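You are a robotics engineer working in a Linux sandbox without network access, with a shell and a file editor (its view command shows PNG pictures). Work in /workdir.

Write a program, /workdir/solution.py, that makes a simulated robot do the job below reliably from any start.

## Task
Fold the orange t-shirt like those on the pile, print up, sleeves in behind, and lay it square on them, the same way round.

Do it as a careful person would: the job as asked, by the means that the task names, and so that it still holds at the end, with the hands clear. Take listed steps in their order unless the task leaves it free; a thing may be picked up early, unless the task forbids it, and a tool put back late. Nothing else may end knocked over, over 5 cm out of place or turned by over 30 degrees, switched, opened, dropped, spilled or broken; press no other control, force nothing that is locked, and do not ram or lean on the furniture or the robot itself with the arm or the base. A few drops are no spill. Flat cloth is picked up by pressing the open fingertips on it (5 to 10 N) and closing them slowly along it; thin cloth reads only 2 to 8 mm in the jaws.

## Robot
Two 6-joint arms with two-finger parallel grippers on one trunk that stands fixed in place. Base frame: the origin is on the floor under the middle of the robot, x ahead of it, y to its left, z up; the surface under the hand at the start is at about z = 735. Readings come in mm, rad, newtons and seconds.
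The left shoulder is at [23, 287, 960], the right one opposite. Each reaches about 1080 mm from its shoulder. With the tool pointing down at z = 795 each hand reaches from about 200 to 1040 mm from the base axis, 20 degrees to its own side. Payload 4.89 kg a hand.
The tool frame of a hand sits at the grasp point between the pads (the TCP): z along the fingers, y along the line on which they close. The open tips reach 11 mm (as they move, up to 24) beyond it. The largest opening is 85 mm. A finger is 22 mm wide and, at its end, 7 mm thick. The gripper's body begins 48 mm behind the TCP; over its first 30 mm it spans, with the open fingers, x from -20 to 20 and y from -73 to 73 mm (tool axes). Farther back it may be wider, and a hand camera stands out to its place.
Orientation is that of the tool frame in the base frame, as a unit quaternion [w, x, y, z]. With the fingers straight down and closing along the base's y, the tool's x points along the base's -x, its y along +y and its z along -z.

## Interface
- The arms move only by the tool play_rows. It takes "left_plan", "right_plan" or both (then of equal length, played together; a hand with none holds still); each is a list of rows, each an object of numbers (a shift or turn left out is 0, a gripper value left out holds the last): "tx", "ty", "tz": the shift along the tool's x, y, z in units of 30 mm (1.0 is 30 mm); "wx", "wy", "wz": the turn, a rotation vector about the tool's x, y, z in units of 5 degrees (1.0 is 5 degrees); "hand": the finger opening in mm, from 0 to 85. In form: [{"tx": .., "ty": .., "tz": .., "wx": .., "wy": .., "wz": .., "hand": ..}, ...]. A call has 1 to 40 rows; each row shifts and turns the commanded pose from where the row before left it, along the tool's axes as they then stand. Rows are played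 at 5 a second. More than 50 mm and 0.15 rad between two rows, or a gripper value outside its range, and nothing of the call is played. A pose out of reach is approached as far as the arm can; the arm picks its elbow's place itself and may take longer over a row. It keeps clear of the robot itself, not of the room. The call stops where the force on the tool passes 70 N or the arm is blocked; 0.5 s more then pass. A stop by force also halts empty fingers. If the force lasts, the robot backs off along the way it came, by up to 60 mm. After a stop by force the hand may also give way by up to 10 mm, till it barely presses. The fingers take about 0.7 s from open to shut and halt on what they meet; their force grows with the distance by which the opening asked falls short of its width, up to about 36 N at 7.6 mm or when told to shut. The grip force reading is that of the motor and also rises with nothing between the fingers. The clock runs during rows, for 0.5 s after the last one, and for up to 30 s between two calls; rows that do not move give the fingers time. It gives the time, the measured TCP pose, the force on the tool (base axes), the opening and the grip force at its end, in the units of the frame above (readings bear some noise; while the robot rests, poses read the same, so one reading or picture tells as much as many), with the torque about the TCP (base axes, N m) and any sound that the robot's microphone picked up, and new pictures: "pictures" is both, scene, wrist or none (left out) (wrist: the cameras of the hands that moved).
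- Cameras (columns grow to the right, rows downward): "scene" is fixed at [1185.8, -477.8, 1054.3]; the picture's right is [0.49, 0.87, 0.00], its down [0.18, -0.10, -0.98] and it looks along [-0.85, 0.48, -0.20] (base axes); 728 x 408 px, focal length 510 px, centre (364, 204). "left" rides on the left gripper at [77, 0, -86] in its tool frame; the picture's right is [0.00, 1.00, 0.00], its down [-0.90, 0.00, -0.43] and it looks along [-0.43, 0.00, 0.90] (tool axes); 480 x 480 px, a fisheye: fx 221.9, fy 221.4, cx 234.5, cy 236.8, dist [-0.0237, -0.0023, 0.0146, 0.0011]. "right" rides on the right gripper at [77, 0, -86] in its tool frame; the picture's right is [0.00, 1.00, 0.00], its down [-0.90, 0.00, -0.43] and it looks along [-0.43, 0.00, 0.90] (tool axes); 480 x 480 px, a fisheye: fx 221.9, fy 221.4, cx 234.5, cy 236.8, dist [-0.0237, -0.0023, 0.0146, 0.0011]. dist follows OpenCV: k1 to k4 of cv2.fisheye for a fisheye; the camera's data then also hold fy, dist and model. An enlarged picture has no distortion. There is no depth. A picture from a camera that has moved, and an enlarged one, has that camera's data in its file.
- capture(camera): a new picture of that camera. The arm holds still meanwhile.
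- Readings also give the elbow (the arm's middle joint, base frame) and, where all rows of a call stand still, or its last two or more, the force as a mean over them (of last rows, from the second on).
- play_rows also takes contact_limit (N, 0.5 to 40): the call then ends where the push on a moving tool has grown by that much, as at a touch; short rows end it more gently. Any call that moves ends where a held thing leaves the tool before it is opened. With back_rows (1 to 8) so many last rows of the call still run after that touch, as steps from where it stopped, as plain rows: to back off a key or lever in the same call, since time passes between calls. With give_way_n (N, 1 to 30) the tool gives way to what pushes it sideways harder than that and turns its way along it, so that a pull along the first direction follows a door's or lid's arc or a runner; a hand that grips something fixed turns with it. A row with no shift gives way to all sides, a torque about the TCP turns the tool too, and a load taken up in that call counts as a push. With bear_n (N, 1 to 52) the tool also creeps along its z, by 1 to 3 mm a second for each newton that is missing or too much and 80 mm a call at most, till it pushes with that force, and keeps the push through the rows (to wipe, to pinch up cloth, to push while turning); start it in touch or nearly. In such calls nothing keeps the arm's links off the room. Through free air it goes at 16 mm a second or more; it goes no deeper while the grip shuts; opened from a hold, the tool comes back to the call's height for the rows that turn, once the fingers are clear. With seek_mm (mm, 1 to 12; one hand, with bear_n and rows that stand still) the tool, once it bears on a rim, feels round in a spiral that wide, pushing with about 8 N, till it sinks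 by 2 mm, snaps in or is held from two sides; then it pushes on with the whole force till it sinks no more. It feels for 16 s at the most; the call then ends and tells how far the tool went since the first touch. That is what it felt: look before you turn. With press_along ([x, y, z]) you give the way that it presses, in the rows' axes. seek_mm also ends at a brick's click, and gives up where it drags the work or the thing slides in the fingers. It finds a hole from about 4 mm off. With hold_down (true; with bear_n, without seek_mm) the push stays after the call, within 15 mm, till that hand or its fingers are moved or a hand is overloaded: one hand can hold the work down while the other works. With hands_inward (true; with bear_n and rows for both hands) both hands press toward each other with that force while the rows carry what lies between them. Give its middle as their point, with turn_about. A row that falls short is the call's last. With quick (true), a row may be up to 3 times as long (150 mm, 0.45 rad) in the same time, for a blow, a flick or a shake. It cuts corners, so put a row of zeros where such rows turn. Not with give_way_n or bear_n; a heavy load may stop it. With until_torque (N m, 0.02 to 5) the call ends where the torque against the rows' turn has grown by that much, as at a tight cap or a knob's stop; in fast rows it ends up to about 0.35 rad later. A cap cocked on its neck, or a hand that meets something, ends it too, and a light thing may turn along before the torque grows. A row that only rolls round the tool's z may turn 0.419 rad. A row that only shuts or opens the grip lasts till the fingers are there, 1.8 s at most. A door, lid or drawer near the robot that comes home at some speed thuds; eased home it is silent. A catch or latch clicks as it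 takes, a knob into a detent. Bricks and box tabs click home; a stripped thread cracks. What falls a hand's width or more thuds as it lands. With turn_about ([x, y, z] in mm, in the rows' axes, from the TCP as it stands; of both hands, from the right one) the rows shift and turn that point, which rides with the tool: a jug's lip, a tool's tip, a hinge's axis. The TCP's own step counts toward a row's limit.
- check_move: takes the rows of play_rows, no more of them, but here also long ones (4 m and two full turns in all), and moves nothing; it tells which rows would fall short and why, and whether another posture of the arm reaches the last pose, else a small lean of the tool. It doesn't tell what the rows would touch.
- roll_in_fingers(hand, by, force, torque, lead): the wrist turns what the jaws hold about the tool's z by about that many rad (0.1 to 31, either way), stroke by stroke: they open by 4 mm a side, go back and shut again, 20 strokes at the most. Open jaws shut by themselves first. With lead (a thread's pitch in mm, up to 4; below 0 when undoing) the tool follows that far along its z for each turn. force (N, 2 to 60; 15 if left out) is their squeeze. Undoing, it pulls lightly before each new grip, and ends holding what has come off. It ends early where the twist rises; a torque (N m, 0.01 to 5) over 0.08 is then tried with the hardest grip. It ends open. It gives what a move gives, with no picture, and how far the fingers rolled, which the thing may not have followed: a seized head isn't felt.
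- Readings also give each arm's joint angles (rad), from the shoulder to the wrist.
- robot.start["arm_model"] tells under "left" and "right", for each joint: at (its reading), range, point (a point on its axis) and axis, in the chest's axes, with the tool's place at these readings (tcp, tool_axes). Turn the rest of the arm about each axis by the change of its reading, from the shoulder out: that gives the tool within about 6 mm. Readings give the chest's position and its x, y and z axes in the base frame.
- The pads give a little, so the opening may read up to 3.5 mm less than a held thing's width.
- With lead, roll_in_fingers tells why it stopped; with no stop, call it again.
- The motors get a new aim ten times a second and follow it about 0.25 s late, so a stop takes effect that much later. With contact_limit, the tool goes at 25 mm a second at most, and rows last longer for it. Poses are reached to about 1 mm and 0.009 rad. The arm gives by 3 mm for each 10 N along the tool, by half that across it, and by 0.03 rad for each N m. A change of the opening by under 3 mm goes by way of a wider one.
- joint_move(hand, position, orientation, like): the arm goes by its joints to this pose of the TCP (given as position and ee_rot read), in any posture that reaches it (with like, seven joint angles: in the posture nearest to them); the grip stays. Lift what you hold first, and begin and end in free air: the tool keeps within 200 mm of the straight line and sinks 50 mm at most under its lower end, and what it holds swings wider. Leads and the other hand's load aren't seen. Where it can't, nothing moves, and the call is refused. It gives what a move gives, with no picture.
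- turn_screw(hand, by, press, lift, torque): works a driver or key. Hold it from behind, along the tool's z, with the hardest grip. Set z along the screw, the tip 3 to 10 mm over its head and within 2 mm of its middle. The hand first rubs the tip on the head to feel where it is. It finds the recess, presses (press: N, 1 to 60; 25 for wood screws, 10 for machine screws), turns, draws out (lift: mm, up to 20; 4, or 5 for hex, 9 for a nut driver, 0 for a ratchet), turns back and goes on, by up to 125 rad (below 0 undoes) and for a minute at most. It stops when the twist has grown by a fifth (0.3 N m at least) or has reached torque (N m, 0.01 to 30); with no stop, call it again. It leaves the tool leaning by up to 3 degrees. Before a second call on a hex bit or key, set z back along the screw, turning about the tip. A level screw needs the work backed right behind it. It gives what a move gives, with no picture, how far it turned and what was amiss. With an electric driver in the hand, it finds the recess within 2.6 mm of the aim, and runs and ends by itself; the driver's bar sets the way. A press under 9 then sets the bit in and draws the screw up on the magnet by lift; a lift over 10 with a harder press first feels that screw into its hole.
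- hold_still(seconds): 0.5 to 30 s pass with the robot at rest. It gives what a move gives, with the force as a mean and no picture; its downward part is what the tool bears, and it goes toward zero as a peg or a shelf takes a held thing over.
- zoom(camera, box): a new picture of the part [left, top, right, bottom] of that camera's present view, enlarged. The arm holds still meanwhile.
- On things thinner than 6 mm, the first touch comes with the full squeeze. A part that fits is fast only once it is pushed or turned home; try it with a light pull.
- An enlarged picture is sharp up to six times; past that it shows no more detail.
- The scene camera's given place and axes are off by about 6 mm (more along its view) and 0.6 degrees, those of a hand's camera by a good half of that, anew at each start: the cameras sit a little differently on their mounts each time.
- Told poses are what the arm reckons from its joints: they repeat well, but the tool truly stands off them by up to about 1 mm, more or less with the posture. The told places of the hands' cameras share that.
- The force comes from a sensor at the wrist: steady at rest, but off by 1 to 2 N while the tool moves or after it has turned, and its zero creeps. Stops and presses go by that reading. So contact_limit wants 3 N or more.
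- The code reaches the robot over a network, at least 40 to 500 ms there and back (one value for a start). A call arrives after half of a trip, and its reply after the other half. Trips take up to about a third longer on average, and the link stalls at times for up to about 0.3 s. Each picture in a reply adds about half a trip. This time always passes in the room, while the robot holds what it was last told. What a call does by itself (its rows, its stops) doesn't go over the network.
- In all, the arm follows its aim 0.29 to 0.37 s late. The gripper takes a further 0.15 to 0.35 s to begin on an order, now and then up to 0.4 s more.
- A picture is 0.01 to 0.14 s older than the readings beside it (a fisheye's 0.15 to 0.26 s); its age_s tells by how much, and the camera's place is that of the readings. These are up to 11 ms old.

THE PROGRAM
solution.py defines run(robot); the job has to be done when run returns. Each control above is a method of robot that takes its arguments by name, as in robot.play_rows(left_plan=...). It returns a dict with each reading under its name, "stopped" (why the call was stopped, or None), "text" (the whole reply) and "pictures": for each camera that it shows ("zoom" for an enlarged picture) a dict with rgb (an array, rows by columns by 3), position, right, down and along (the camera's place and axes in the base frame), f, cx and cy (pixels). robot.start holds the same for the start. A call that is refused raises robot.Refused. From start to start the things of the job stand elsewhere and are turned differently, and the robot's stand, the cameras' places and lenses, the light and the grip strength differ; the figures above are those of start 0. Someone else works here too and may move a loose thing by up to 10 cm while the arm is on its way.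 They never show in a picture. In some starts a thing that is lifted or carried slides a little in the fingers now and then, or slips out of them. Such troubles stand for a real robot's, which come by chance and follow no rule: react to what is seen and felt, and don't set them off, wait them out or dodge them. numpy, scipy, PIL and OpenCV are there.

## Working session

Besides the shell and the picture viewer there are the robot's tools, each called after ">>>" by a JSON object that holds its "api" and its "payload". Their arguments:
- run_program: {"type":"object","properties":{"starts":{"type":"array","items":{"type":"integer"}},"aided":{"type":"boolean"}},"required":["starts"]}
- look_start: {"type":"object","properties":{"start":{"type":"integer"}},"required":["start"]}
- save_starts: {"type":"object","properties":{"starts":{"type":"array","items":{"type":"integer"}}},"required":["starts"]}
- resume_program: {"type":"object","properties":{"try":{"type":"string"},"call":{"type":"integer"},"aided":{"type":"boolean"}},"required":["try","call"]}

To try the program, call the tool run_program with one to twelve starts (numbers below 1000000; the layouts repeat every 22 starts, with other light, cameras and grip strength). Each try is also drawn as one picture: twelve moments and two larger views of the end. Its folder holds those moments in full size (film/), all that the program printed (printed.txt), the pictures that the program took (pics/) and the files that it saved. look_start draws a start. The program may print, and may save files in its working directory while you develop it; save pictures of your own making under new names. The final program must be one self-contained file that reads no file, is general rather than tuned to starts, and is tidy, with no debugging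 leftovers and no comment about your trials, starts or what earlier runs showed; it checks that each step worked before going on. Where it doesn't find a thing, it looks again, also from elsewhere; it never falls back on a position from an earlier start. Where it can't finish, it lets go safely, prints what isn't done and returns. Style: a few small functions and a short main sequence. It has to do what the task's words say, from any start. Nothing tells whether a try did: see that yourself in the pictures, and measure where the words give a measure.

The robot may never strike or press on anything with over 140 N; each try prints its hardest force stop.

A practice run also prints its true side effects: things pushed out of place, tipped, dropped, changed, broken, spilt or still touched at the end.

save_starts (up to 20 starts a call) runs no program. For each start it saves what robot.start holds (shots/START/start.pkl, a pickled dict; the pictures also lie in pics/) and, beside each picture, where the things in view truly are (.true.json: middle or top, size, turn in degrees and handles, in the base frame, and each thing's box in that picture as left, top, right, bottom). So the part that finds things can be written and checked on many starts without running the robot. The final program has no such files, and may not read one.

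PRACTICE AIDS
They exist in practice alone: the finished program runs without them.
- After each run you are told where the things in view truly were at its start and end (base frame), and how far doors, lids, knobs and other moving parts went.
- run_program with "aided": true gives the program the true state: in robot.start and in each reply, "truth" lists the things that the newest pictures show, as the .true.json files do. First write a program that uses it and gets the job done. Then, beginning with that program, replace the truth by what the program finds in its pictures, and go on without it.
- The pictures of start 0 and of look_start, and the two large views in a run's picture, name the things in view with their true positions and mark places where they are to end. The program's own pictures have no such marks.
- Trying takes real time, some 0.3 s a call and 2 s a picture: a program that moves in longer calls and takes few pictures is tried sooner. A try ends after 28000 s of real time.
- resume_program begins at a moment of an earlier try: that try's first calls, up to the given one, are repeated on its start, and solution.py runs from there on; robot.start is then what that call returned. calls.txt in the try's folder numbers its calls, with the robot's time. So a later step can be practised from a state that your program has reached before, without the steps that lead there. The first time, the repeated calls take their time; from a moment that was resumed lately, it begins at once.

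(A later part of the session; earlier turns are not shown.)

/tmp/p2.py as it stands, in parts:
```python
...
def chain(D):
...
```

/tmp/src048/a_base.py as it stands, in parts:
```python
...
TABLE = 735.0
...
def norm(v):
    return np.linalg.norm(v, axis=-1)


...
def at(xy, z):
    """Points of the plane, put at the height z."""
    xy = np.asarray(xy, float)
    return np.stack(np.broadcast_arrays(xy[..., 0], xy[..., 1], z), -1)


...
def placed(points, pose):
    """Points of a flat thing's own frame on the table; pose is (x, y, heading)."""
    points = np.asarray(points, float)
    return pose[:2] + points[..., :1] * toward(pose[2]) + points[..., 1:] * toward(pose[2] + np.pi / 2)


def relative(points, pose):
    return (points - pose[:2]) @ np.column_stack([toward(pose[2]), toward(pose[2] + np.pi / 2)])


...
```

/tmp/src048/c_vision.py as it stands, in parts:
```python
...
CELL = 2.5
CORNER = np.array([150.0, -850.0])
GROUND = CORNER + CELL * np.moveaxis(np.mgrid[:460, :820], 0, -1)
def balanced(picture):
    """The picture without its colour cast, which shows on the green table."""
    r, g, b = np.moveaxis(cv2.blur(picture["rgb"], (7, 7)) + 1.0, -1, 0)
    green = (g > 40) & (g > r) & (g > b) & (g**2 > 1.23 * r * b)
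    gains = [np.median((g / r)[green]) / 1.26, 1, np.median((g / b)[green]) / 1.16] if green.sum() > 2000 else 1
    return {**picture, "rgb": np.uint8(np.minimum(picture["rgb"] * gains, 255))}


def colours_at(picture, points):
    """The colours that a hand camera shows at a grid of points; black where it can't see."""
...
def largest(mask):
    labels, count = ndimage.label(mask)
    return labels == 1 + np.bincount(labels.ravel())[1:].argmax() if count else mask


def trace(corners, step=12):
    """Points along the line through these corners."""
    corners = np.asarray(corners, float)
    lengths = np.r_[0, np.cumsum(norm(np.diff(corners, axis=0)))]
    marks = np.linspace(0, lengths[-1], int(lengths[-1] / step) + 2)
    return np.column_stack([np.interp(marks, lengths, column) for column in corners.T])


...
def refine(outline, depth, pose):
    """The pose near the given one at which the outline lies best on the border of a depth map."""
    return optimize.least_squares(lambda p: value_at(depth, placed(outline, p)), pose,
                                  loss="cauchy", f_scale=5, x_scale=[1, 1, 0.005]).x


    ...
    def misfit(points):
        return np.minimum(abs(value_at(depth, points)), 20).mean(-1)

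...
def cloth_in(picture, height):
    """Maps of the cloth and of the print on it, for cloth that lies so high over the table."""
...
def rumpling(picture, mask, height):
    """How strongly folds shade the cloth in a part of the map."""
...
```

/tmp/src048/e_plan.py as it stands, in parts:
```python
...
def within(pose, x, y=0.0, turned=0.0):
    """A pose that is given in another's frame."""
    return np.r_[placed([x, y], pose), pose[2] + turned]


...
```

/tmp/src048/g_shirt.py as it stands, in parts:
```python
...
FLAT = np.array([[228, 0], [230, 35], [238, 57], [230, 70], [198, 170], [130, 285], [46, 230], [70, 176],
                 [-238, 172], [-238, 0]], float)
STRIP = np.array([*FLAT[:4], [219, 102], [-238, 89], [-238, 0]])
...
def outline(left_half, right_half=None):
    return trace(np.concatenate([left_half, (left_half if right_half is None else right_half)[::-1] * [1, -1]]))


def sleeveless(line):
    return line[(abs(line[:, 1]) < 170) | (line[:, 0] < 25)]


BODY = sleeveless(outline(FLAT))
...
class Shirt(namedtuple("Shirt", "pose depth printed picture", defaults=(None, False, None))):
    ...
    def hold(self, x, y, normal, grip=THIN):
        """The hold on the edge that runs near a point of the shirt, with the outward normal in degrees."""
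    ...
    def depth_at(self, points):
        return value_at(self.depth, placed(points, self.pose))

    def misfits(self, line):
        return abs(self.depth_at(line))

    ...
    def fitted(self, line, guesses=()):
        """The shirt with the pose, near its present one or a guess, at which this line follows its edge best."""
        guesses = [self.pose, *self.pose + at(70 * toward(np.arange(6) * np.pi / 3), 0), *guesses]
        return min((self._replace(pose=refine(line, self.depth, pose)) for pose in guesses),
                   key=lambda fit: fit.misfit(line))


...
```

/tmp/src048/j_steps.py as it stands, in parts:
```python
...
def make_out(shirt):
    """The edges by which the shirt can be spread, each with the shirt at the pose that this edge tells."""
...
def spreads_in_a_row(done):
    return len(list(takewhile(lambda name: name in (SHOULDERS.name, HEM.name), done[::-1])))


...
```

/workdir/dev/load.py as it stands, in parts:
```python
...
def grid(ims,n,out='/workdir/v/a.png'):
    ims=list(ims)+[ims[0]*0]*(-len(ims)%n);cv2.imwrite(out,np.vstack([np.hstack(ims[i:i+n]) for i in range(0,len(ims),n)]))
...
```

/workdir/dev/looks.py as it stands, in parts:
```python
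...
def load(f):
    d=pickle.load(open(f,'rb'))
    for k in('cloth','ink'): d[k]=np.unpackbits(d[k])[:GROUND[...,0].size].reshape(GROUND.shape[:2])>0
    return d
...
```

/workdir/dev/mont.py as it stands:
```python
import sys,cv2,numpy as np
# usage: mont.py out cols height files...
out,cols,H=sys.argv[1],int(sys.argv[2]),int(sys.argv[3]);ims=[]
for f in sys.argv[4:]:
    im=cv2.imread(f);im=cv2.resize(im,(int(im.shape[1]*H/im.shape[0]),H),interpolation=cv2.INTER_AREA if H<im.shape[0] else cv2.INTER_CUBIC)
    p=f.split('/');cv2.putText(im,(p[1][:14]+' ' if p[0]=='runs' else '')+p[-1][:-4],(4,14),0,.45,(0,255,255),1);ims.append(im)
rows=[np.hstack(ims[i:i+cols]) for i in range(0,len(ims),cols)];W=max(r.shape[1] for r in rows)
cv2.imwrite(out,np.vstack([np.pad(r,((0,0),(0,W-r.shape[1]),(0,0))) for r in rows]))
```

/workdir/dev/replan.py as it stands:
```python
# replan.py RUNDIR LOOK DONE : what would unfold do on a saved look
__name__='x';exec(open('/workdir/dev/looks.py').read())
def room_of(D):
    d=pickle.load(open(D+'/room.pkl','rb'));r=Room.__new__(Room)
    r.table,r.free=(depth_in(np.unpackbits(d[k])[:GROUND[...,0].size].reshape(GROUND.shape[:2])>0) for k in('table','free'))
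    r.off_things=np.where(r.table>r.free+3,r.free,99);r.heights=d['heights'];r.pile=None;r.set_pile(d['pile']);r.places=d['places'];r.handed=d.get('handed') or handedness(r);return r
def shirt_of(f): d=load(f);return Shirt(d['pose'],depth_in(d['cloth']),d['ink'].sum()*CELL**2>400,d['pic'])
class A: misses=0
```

View /workdir/v/a.png

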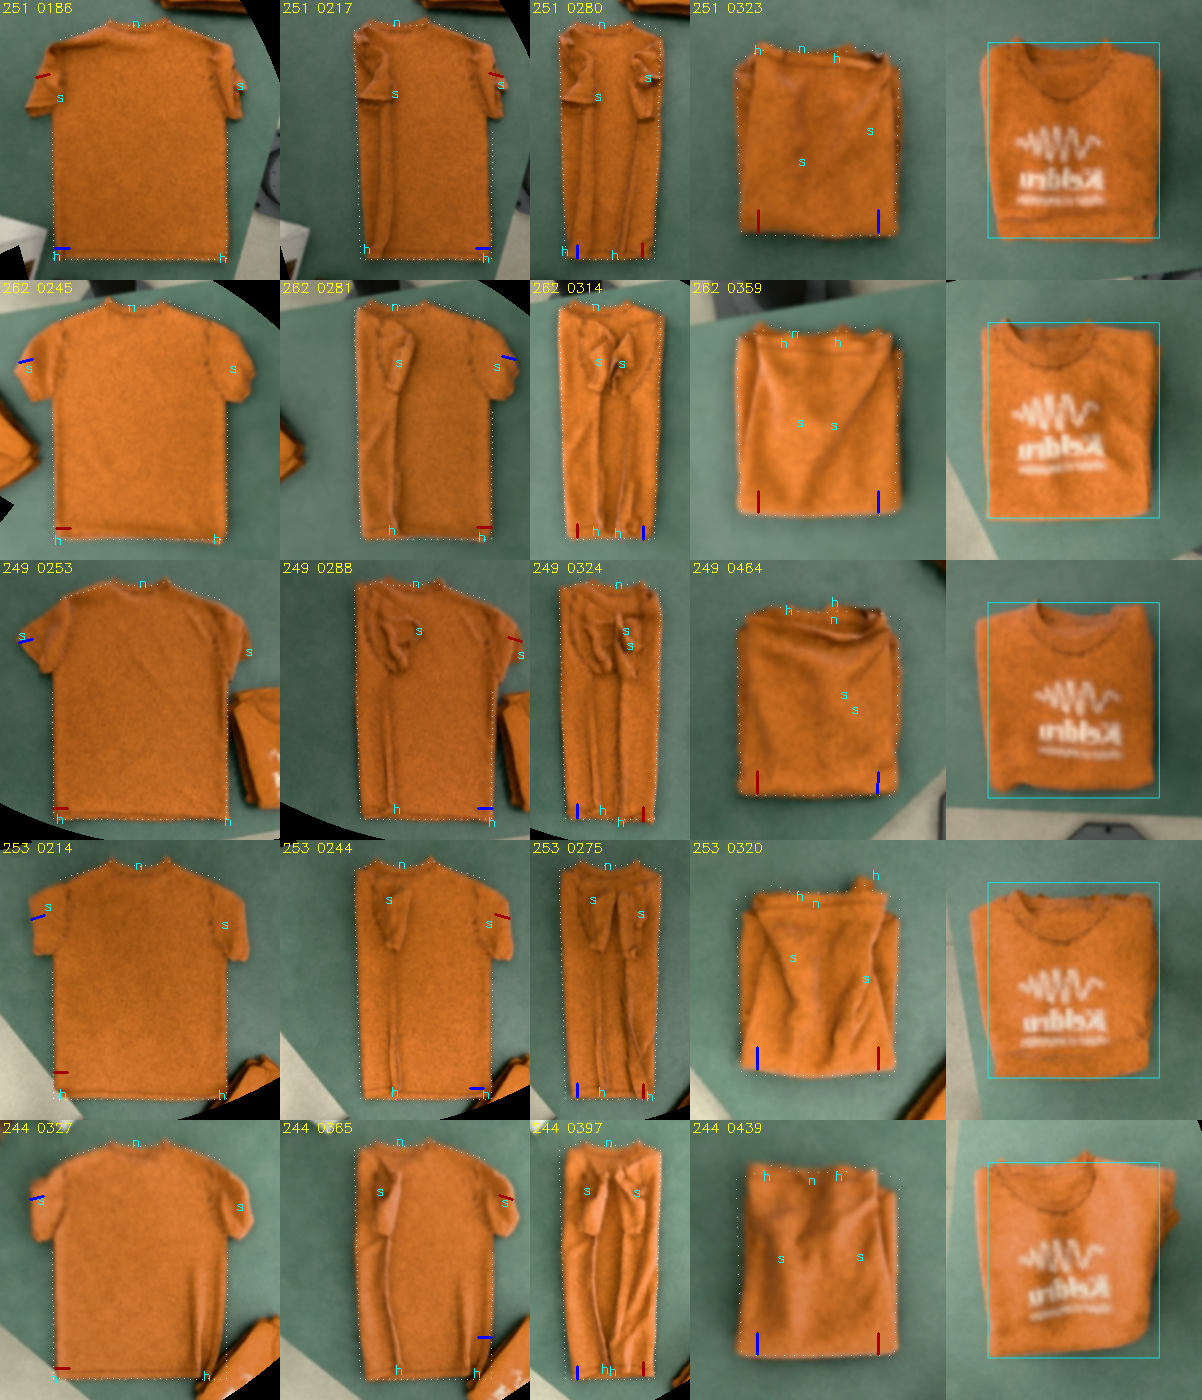

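```bash
cd /workdir; cat > /tmp/t25.py <<'E'
import sys;sys.argv=sys.argv[:1]
exec(open('/tmp/p2.py').read())
TOP=trace(np.concatenate([FLAT[4::-1],FLAT[1:5]*[1,-1]]),4);TOP=TOP[abs(TOP[:,1])<85]
R=[]
for D in sorted(glob.glob('/workdir/runs/04[678]_start*')):
    C=120 if '048' not in D else 114
    for (c,top),fin in zip(chain(D),sorted(glob.glob(D+'/final*.pkl'))):
        F=lambda n:[f for m,f in c if m==n];S=[]
        st=STRIP.copy();st[4]=[217,108] if C==120 else [219,102]
        for f,line in ((F('fold_side')[0],BODY),(F('fold_side')[-1],sleeveless(outline(st,FLAT))),(F('fold_in_half')[0],outline(st))):
            d=load(f);s=shirt_of(f).fitted(line)
            y=min((s._replace(pose=refine(TOP,s.depth,within(s.pose,0,dy))) for dy in (-15,0,15)),key=lambda q:q.misfit(TOP))
            S.append((d,s,relative(np.array(d['truth']['neck'][:2]),s.pose)[1],relative(placed([228,0],y.pose),s.pose)[1]))
        d=pickle.load(open(fin,'rb'));pile=d['pile'];picture=balanced(d['pic']);cloth,ink=cloth_in(picture,55);cloth=largest(cloth&(norm(GROUND-pile[:2])<300))
        pts,marks=relative(GROUND[cloth],pile),relative(GROUND[ink&cloth],pile);band=pts[abs(pts[:,0]+20)<30,1]
        row=[]
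        for k,side in ((0,1),(1,-1)):
            (d,s,n,e),(d2,s2,n2,e2)=S[k],S[k+1]
            W=sorted(d['ways'].values(),key=lambda w:-relative(w[0,:2],s.pose)[0]);h=relative(W[0][0,:2],s.pose);lo=relative(W[1][0,:2],s.pose)
            edge=[side*(relative(s2.hold(x,100*side,90*side)[:2],s2.pose)[1]-n2)+27 for x in (190,100,0,-200)]
            plan=[np.interp(x,[-238,219],[90,C])-side*n for x in (190,100,0,-200)]
            R.append([int(D[-3:]),side,h[0],abs(h[1]),lo[0],*(np.array(edge)-plan),n,e,n2,e2,-(marks[:,1].mean()-(band.min()+band.max())/2)])
R=np.array(R);np.save('/tmp/R.npy',R)
for side in (1,-1):
    r=R[R[:,1]==side];r=r[r[:,3].argsort()]
    print('side',side,' '.join(f'{a[3]:.0f}:{a[5]:.0f}/{a[6]:.0f}' for a in r))
    for j in (5,6,7,8):
        p=np.polyfit(r[:,3]-200,r[:,j],1);print(j,p.round(2),'sd',r[:,j].std().round(1),(r[:,j]-np.polyval(p,r[:,3]-200)).std().round(1))
a,b=R[R[:,1]==1],R[R[:,1]==-1]
print('n0,e0,n1,e1,n2,e2,ink');M=np.c_[a[:,9:11],b[:,9:14]];print(M.mean(0).round(1),M.std(0).round(1));print(np.corrcoef(M.T).round(2))
E
python3 /tmp/t25.py
```

```text
side 1 163:-11/-13 170:-4/-0 178:1/6 179:-13/-5 180:-18/-19 181:-8/-2 182:-20/-15 183:-7/-4 184:-13/-10 184:-4/-3 185:-18/-10 185:-12/-7 187:-14/-8 190:-9/-3 191:-16/-12 191:-1/-2 192:-6/-3 192:-16/-10 193:-18/-11 194:-2/0 195:-3/1 195:-7/-6 195:-19/-11 196:-7/-1 199:-2/-2 200:-3/6 203:3/7 212:-24/-21 216:4/9 216:-17/-15 222:-9/-8 223:3/11 230:-9/-7 235:-17/-11 240:-9/2
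5 [ 0.02 -9.2 ] sd 7.3 7.3
6 [ 0.07 -4.73] sd 7.6 7.5
7 [ 0.03 -1.43] sd 8.6 8.6
8 [0.07 0.22] sd 9.2 9.1
side -1 169:-7/-1 172:1/3 178:-10/-9 180:-16/-12 180:-11/-8 181:-9/-6 181:-14/-7 181:-17/-14 181:-13/-13 182:-16/-9 182:-9/-5 182:-11/-13 183:-6/-4 184:-7/-5 185:-4/-6 185:-11/-16 185:-9/-5 186:-22/-23 190:-8/-6 190:-21/-18 190:-7/-10 191:-2/2 191:-18/-19 195:1/1 195:0/-6 199:-7/-9 199:-14/-12 201:-11/-11 203:-11/-11 204:-1/10 206:-12/-4 212:-3/-3 236:-7/-10 239:-14/-8 240:-14/-14
5 [ 0.   -9.78] sd 5.8 5.8
6 [-0.02 -8.17] sd 6.4 6.4
7 [-0.03 -4.6 ] sd 6.6 6.5
8 [ 0.01 -3.02] sd 6.0 6.0
n0,e0,n1,e1,n2,e2,ink
[ 4.   3.2 -0.2 -1.8  0.4 -0.5 -0.3] [ 7.9  6.3 11.   8.4 11.6  8.3  8.4]
[[1.   0.71 0.8  0.74 0.78 0.71 0.3 ]
 [0.71 1.   0.38 0.61 0.35 0.59 0.1 ]
 [0.8  0.38 1.   0.88 0.96 0.84 0.53]
 [0.74 0.61 0.88 1.   0.83 0.93 0.47]
 [0.78 0.35 0.96 0.83 1.   0.87 0.56]
 [0.71 0.59 0.84 0.93 0.87 1.   0.53]
 [0.3  0.1  0.53 0.47 0.56 0.53 1.  ]]
```

```bash
cd /workdir; cat > /tmp/t26.py <<'E'
import sys;sys.argv=sys.argv[:1]
exec(open('/tmp/p2.py').read())
ims=[]
for D,n in (('048_start261',110),('047_start239',104),('048_start244',126)):
    D='/workdir/runs/'+D;r=room_of(D);d=load(f'{D}/look{n:04d}.pkl')
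    im=np.uint8(np.moveaxis(colours_at(d['pic'],at(GROUND,TABLE)),0,-1))[...,::-1].copy()
    im[abs(r.open)<2]=(255,255,0);im[abs(r.table)<2]=(0,255,255)
    for h,w in d['ways'].items(): cv2.polylines(im,[np.int32((w[:,:2]-CORNER)/CELL)[:,::-1]],False,(255,0,0),2)
    ims.append(im[::-1,::-1][:,200:])
cv2.imwrite('/workdir/v/a.png',np.hstack(ims))
E
python3 /tmp/t26.py; python3 dev/mont.py v/b.png 5 380 $(ls runs/048_start261/pics/0[01]*.png | grep -v 000_ | head -10)
```

```text
(no output)
```

View /workdir/v/a.png

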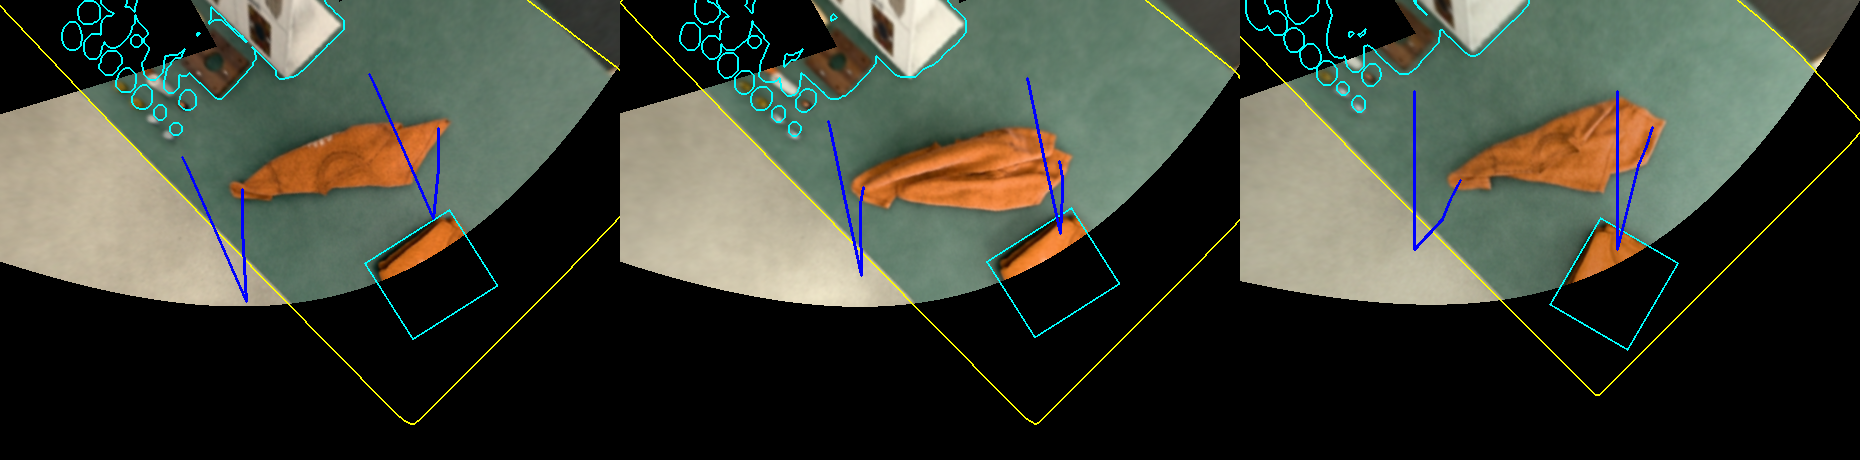

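View /workdir/v/b.png

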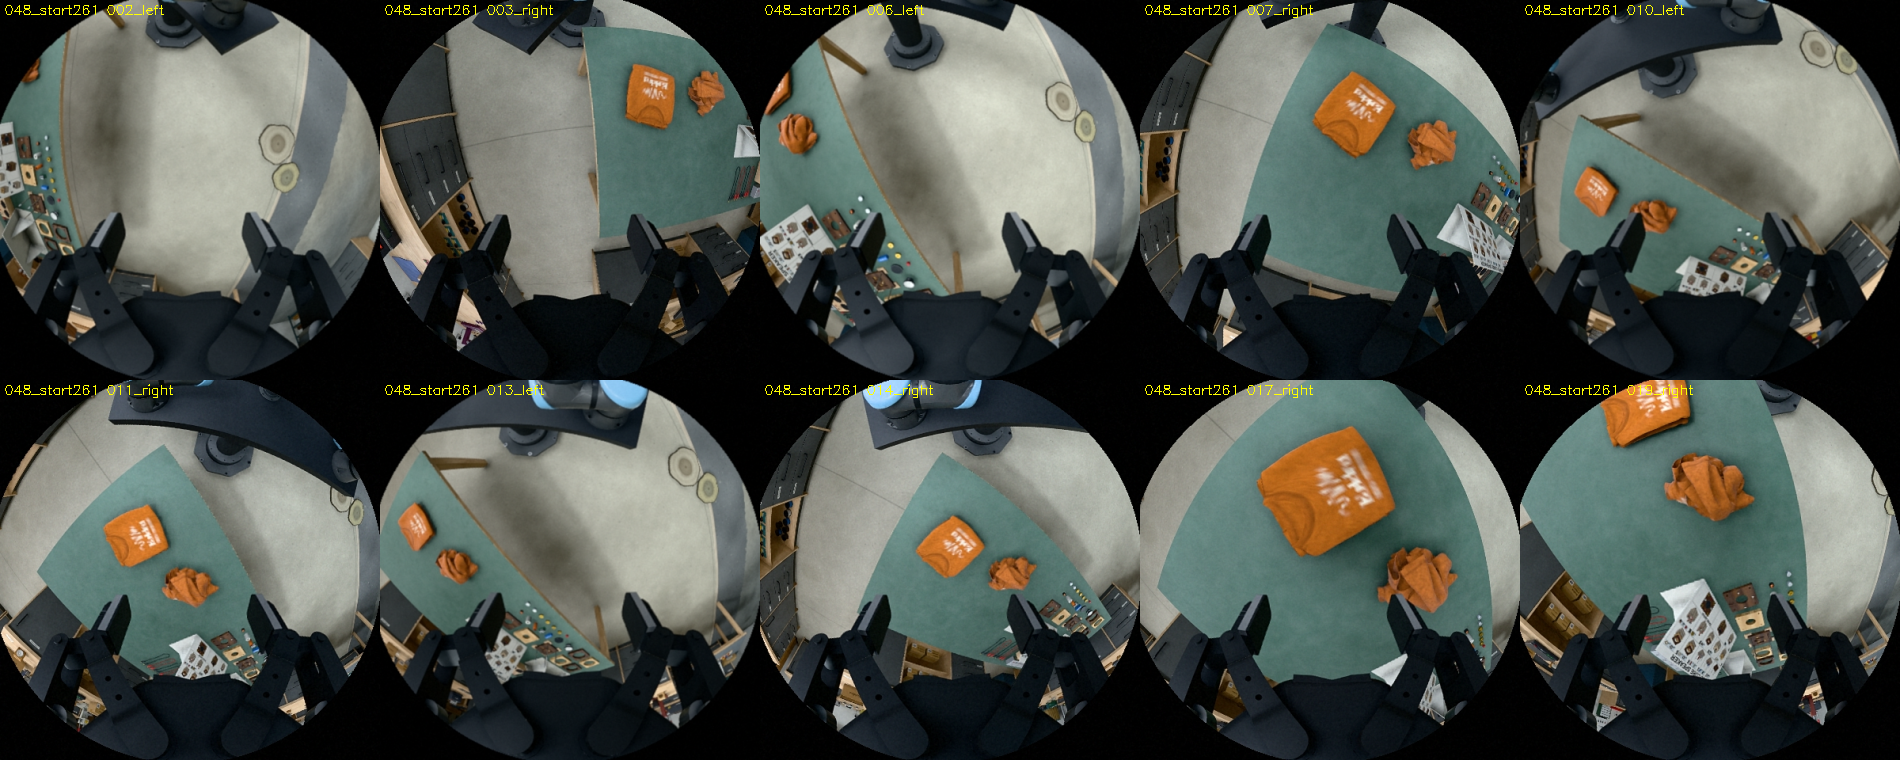

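```bash
cd /workdir; cat > /tmp/t27.py <<'E'
import sys;sys.argv=sys.argv[:1]
exec(open('/tmp/p2.py').read())
def est(s,ext,deg,step):
    T=trace(np.concatenate([FLAT[4::-1],FLAT[1:5]*[1,-1]]),step);T=T[abs(T[:,1])<ext]
    shifts=np.arange(-22,23);depths=s.depth_at(T[:,None]+shifts[:,None]*[0,1])
    return shifts[np.polyfit(T[:,1],depths,deg,full=True)[1].argmin()]
V=list(product((80,88,95),(1,2,3),(3,)))
R=[];Q=[]
for D in sorted(glob.glob('/workdir/runs/04[678]_start*')):
    for (c,top),fin in zip(chain(D),sorted(glob.glob(D+'/final*.pkl'))):
        F=lambda n:[f for m,f in c if m==n];row=[]
        st=STRIP.copy();st[4]=[217,108] if '048' not in D else [219,102]
        for f,line in ((F('fold_side')[0],BODY),(F('fold_side')[-1],sleeveless(outline(st,FLAT)))):
            d=load(f);s=shirt_of(f).fitted(line)
            row.append([relative(np.array(d['truth']['neck'][:2]),s.pose)[1],*[est(s,*v) for v in V]])
        R.append(row)
R=np.array(R)
for j,v in enumerate(V):
    print(v,[(np.corrcoef(R[:,k,0],R[:,k,j+1])[0,1].round(2),np.polyfit(R[:,k,j+1],R[:,k,0],1).round(2).tolist(),(R[:,k,0]-R[:,k,j+1]).std().round(1)) for k in (0,1)])
for D in sorted(glob.glob('/workdir/runs/04[78]_start*')):
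    log=open(D+'/log.txt').read()
    for m in re.finditer('= None',log):
        f=D+'/'+re.findall(r'look\d+',log[:m.start()])[-1]+'.pkl';s=shirt_of(f)
        s=make_out(s)[0][1].fitted(BODY);done=re.findall(r'= (\w+)',log[:m.start()])
        reg=lambda x,a,b:(abs(relative(GROUND, within(s.pose, x))) < [a,b]).all(-1)&(s.depth>15)
        nxt=re.search(r'OKAY|SETBACK in (check|recog).*',log[m.end():])
        print(f[-16:-4],spreads_in_a_row(done),[round(float(rumpling(s.picture,reg(*r),5)),2) for r in ((95,105,120),(-90,110,150),(20,90,150))],round(np.percentile(s.misfits(BODY),95)),nxt and nxt[0][-32:])
E
python3 /tmp/t27.py | sed 's/np.float64//g'
```

```text
(80, 1, 3) [((0.78), [1.01, 0.97], (4.9)), ((0.92), [1.18, 1.93], (4.6))]
(80, 2, 3) [((0.82), [1.11, 1.01], (4.6)), ((0.93), [1.18, 2.13], (4.3))]
(80, 3, 3) [((0.83), [1.08, 0.38], (4.4)), ((0.89), [1.0, 0.62], (5.1))]
(88, 1, 3) [((0.75), [0.89, 1.16], (5.3)), ((0.91), [1.19, 1.97], (4.9))]
(88, 2, 3) [((0.79), [1.1, 0.96], (4.9)), ((0.93), [1.24, 2.42], (4.5))]
(88, 3, 3) [((0.86), [1.14, 0.83], (4.1)), ((0.93), [1.15, 1.73], (4.2))]
(95, 1, 3) [((0.73), [0.9, 1.19], (5.4)), ((0.88), [1.14, 2.1], (5.3))]
(95, 2, 3) [((0.79), [1.07, 1.01], (4.9)), ((0.9), [1.16, 2.21], (5.0))]
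(95, 3, 3) [((0.84), [1.09, 0.82], (4.3)), ((0.93), [1.15, 1.9], (4.4))]
222/look0184 1 [0.12, 0.1, 0.13] 8 't lie as it should [85.1, 84.8]
223/look0519 2 [0.03, 0.05, 0.03] 14 e shirt sticks out over the pile
224/look0492 3 [0.07, 0.08, 0.1] 7 OKAY
226/look0407 4 [0.07, 0.07, 0.08] 13 e shirt sticks out over the pile
226/look0763 1 [0.12, 0.14, 0.17] 9 None
228/look0385 2 [0.04, 0.04, 0.04] 16 OKAY
231/look0216 2 [0.05, 0.05, 0.06] 6 : the print is not in the middle
231/look0608 1 [0.11, 0.05, 0.05] 12 : the print is not in the middle
232/look0187 1 [0.06, 0.03, 0.03] 8 e shirt sticks out over the pile
232/look0565 1 [0.03, 0.03, 0.03] 7 e shirt sticks out over the pile
233/look0297 4 [0.06, 0.15, 0.09] 17 : the print is not in the middle
233/look0692 3 [0.11, 0.23, 0.13] 18 None
234/look0368 2 [0.11, 0.25, 0.16] 10  the collar is not in the middle
234/look0747 3 [0.06, 0.09, 0.09] 14 None
238/look0254 3 [0.04, 0.03, 0.04] 12 : the print is not in the middle
238/look0619 3 [0.03, 0.03, 0.04] 5 OKAY
239/look0204 2 [0.05, 0.04, 0.05] 6 e shirt sticks out over the pile
239/look0816 6 [0.05, 0.05, 0.04] 9 None
241/look0283 4 [0.05, 0.04, 0.08] 5  check : the shirt is not smooth
241/look0672 2 [0.05, 0.11, 0.08] 7 OKAY
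243/look0460 4 [0.04, 0.02, 0.03] 7 None
244/look0321 3 [0.04, 0.18, 0.09] 12 e shirt sticks out over the pile
249/look0248 2 [0.06, 0.04, 0.05] 8 OKAY
251/look0183 1 [0.08, 0.04, 0.04] 5 : the print is not in the middle
253/look0210 2 [0.04, 0.04, 0.04] 9 e shirt sticks out over the pile
254/look0322 4 [0.22, 0.24, 0.24] 9 't lie as it should [84.8, 85.2]
255/look0242 2 [0.07, 0.15, 0.1] 12 OKAY
256/look0257 2 [0.03, 0.05, 0.04] 14 OKAY
258/look0172 1 [0.09, 0.07, 0.12] 12 OKAY
259/look0216 2 [0.05, 0.07, 0.06] 5 OKAY
262/look0240 2 [0.03, 0.04, 0.03] 6 : the print is not in the middle
```

```bash
cd /workdir; cat > /tmp/t28.py <<'E'
import sys;sys.argv=sys.argv[:1]
exec(open('/tmp/p2.py').read())
ims=[]
for f in sorted(glob.glob('/workdir/runs/04[6-8]_start*/final*.pkl')):
    d=pickle.load(open(f,'rb'));pile=d['pile'];picture=balanced(d['pic'])
    cloth, ink = cloth_in(picture, 55)
    cloth = largest(cloth & (norm(GROUND - pile[:2]) < 300))
    points = relative(GROUND[cloth], pile);r=np.c_[points,-points]
    im=cv2.resize(cv2.imread(f.replace('final','top').replace('pkl','png'))[30:370,40:360],(240,255))
    for i,t in enumerate((f[-17:-14]+' '+str((r.max(0)-np.percentile(r,97,axis=0)-6).round().astype(int)),str(np.ptp(points,axis=0).round().astype(int))+str(r.max(0).round().astype(int)))): cv2.putText(im,t,(2,12+238*i),0,.45,(0,0,0))
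    ims.append(im)
grid(ims,8)
E
python3 /tmp/t28.py
```

```text
(no output)
```

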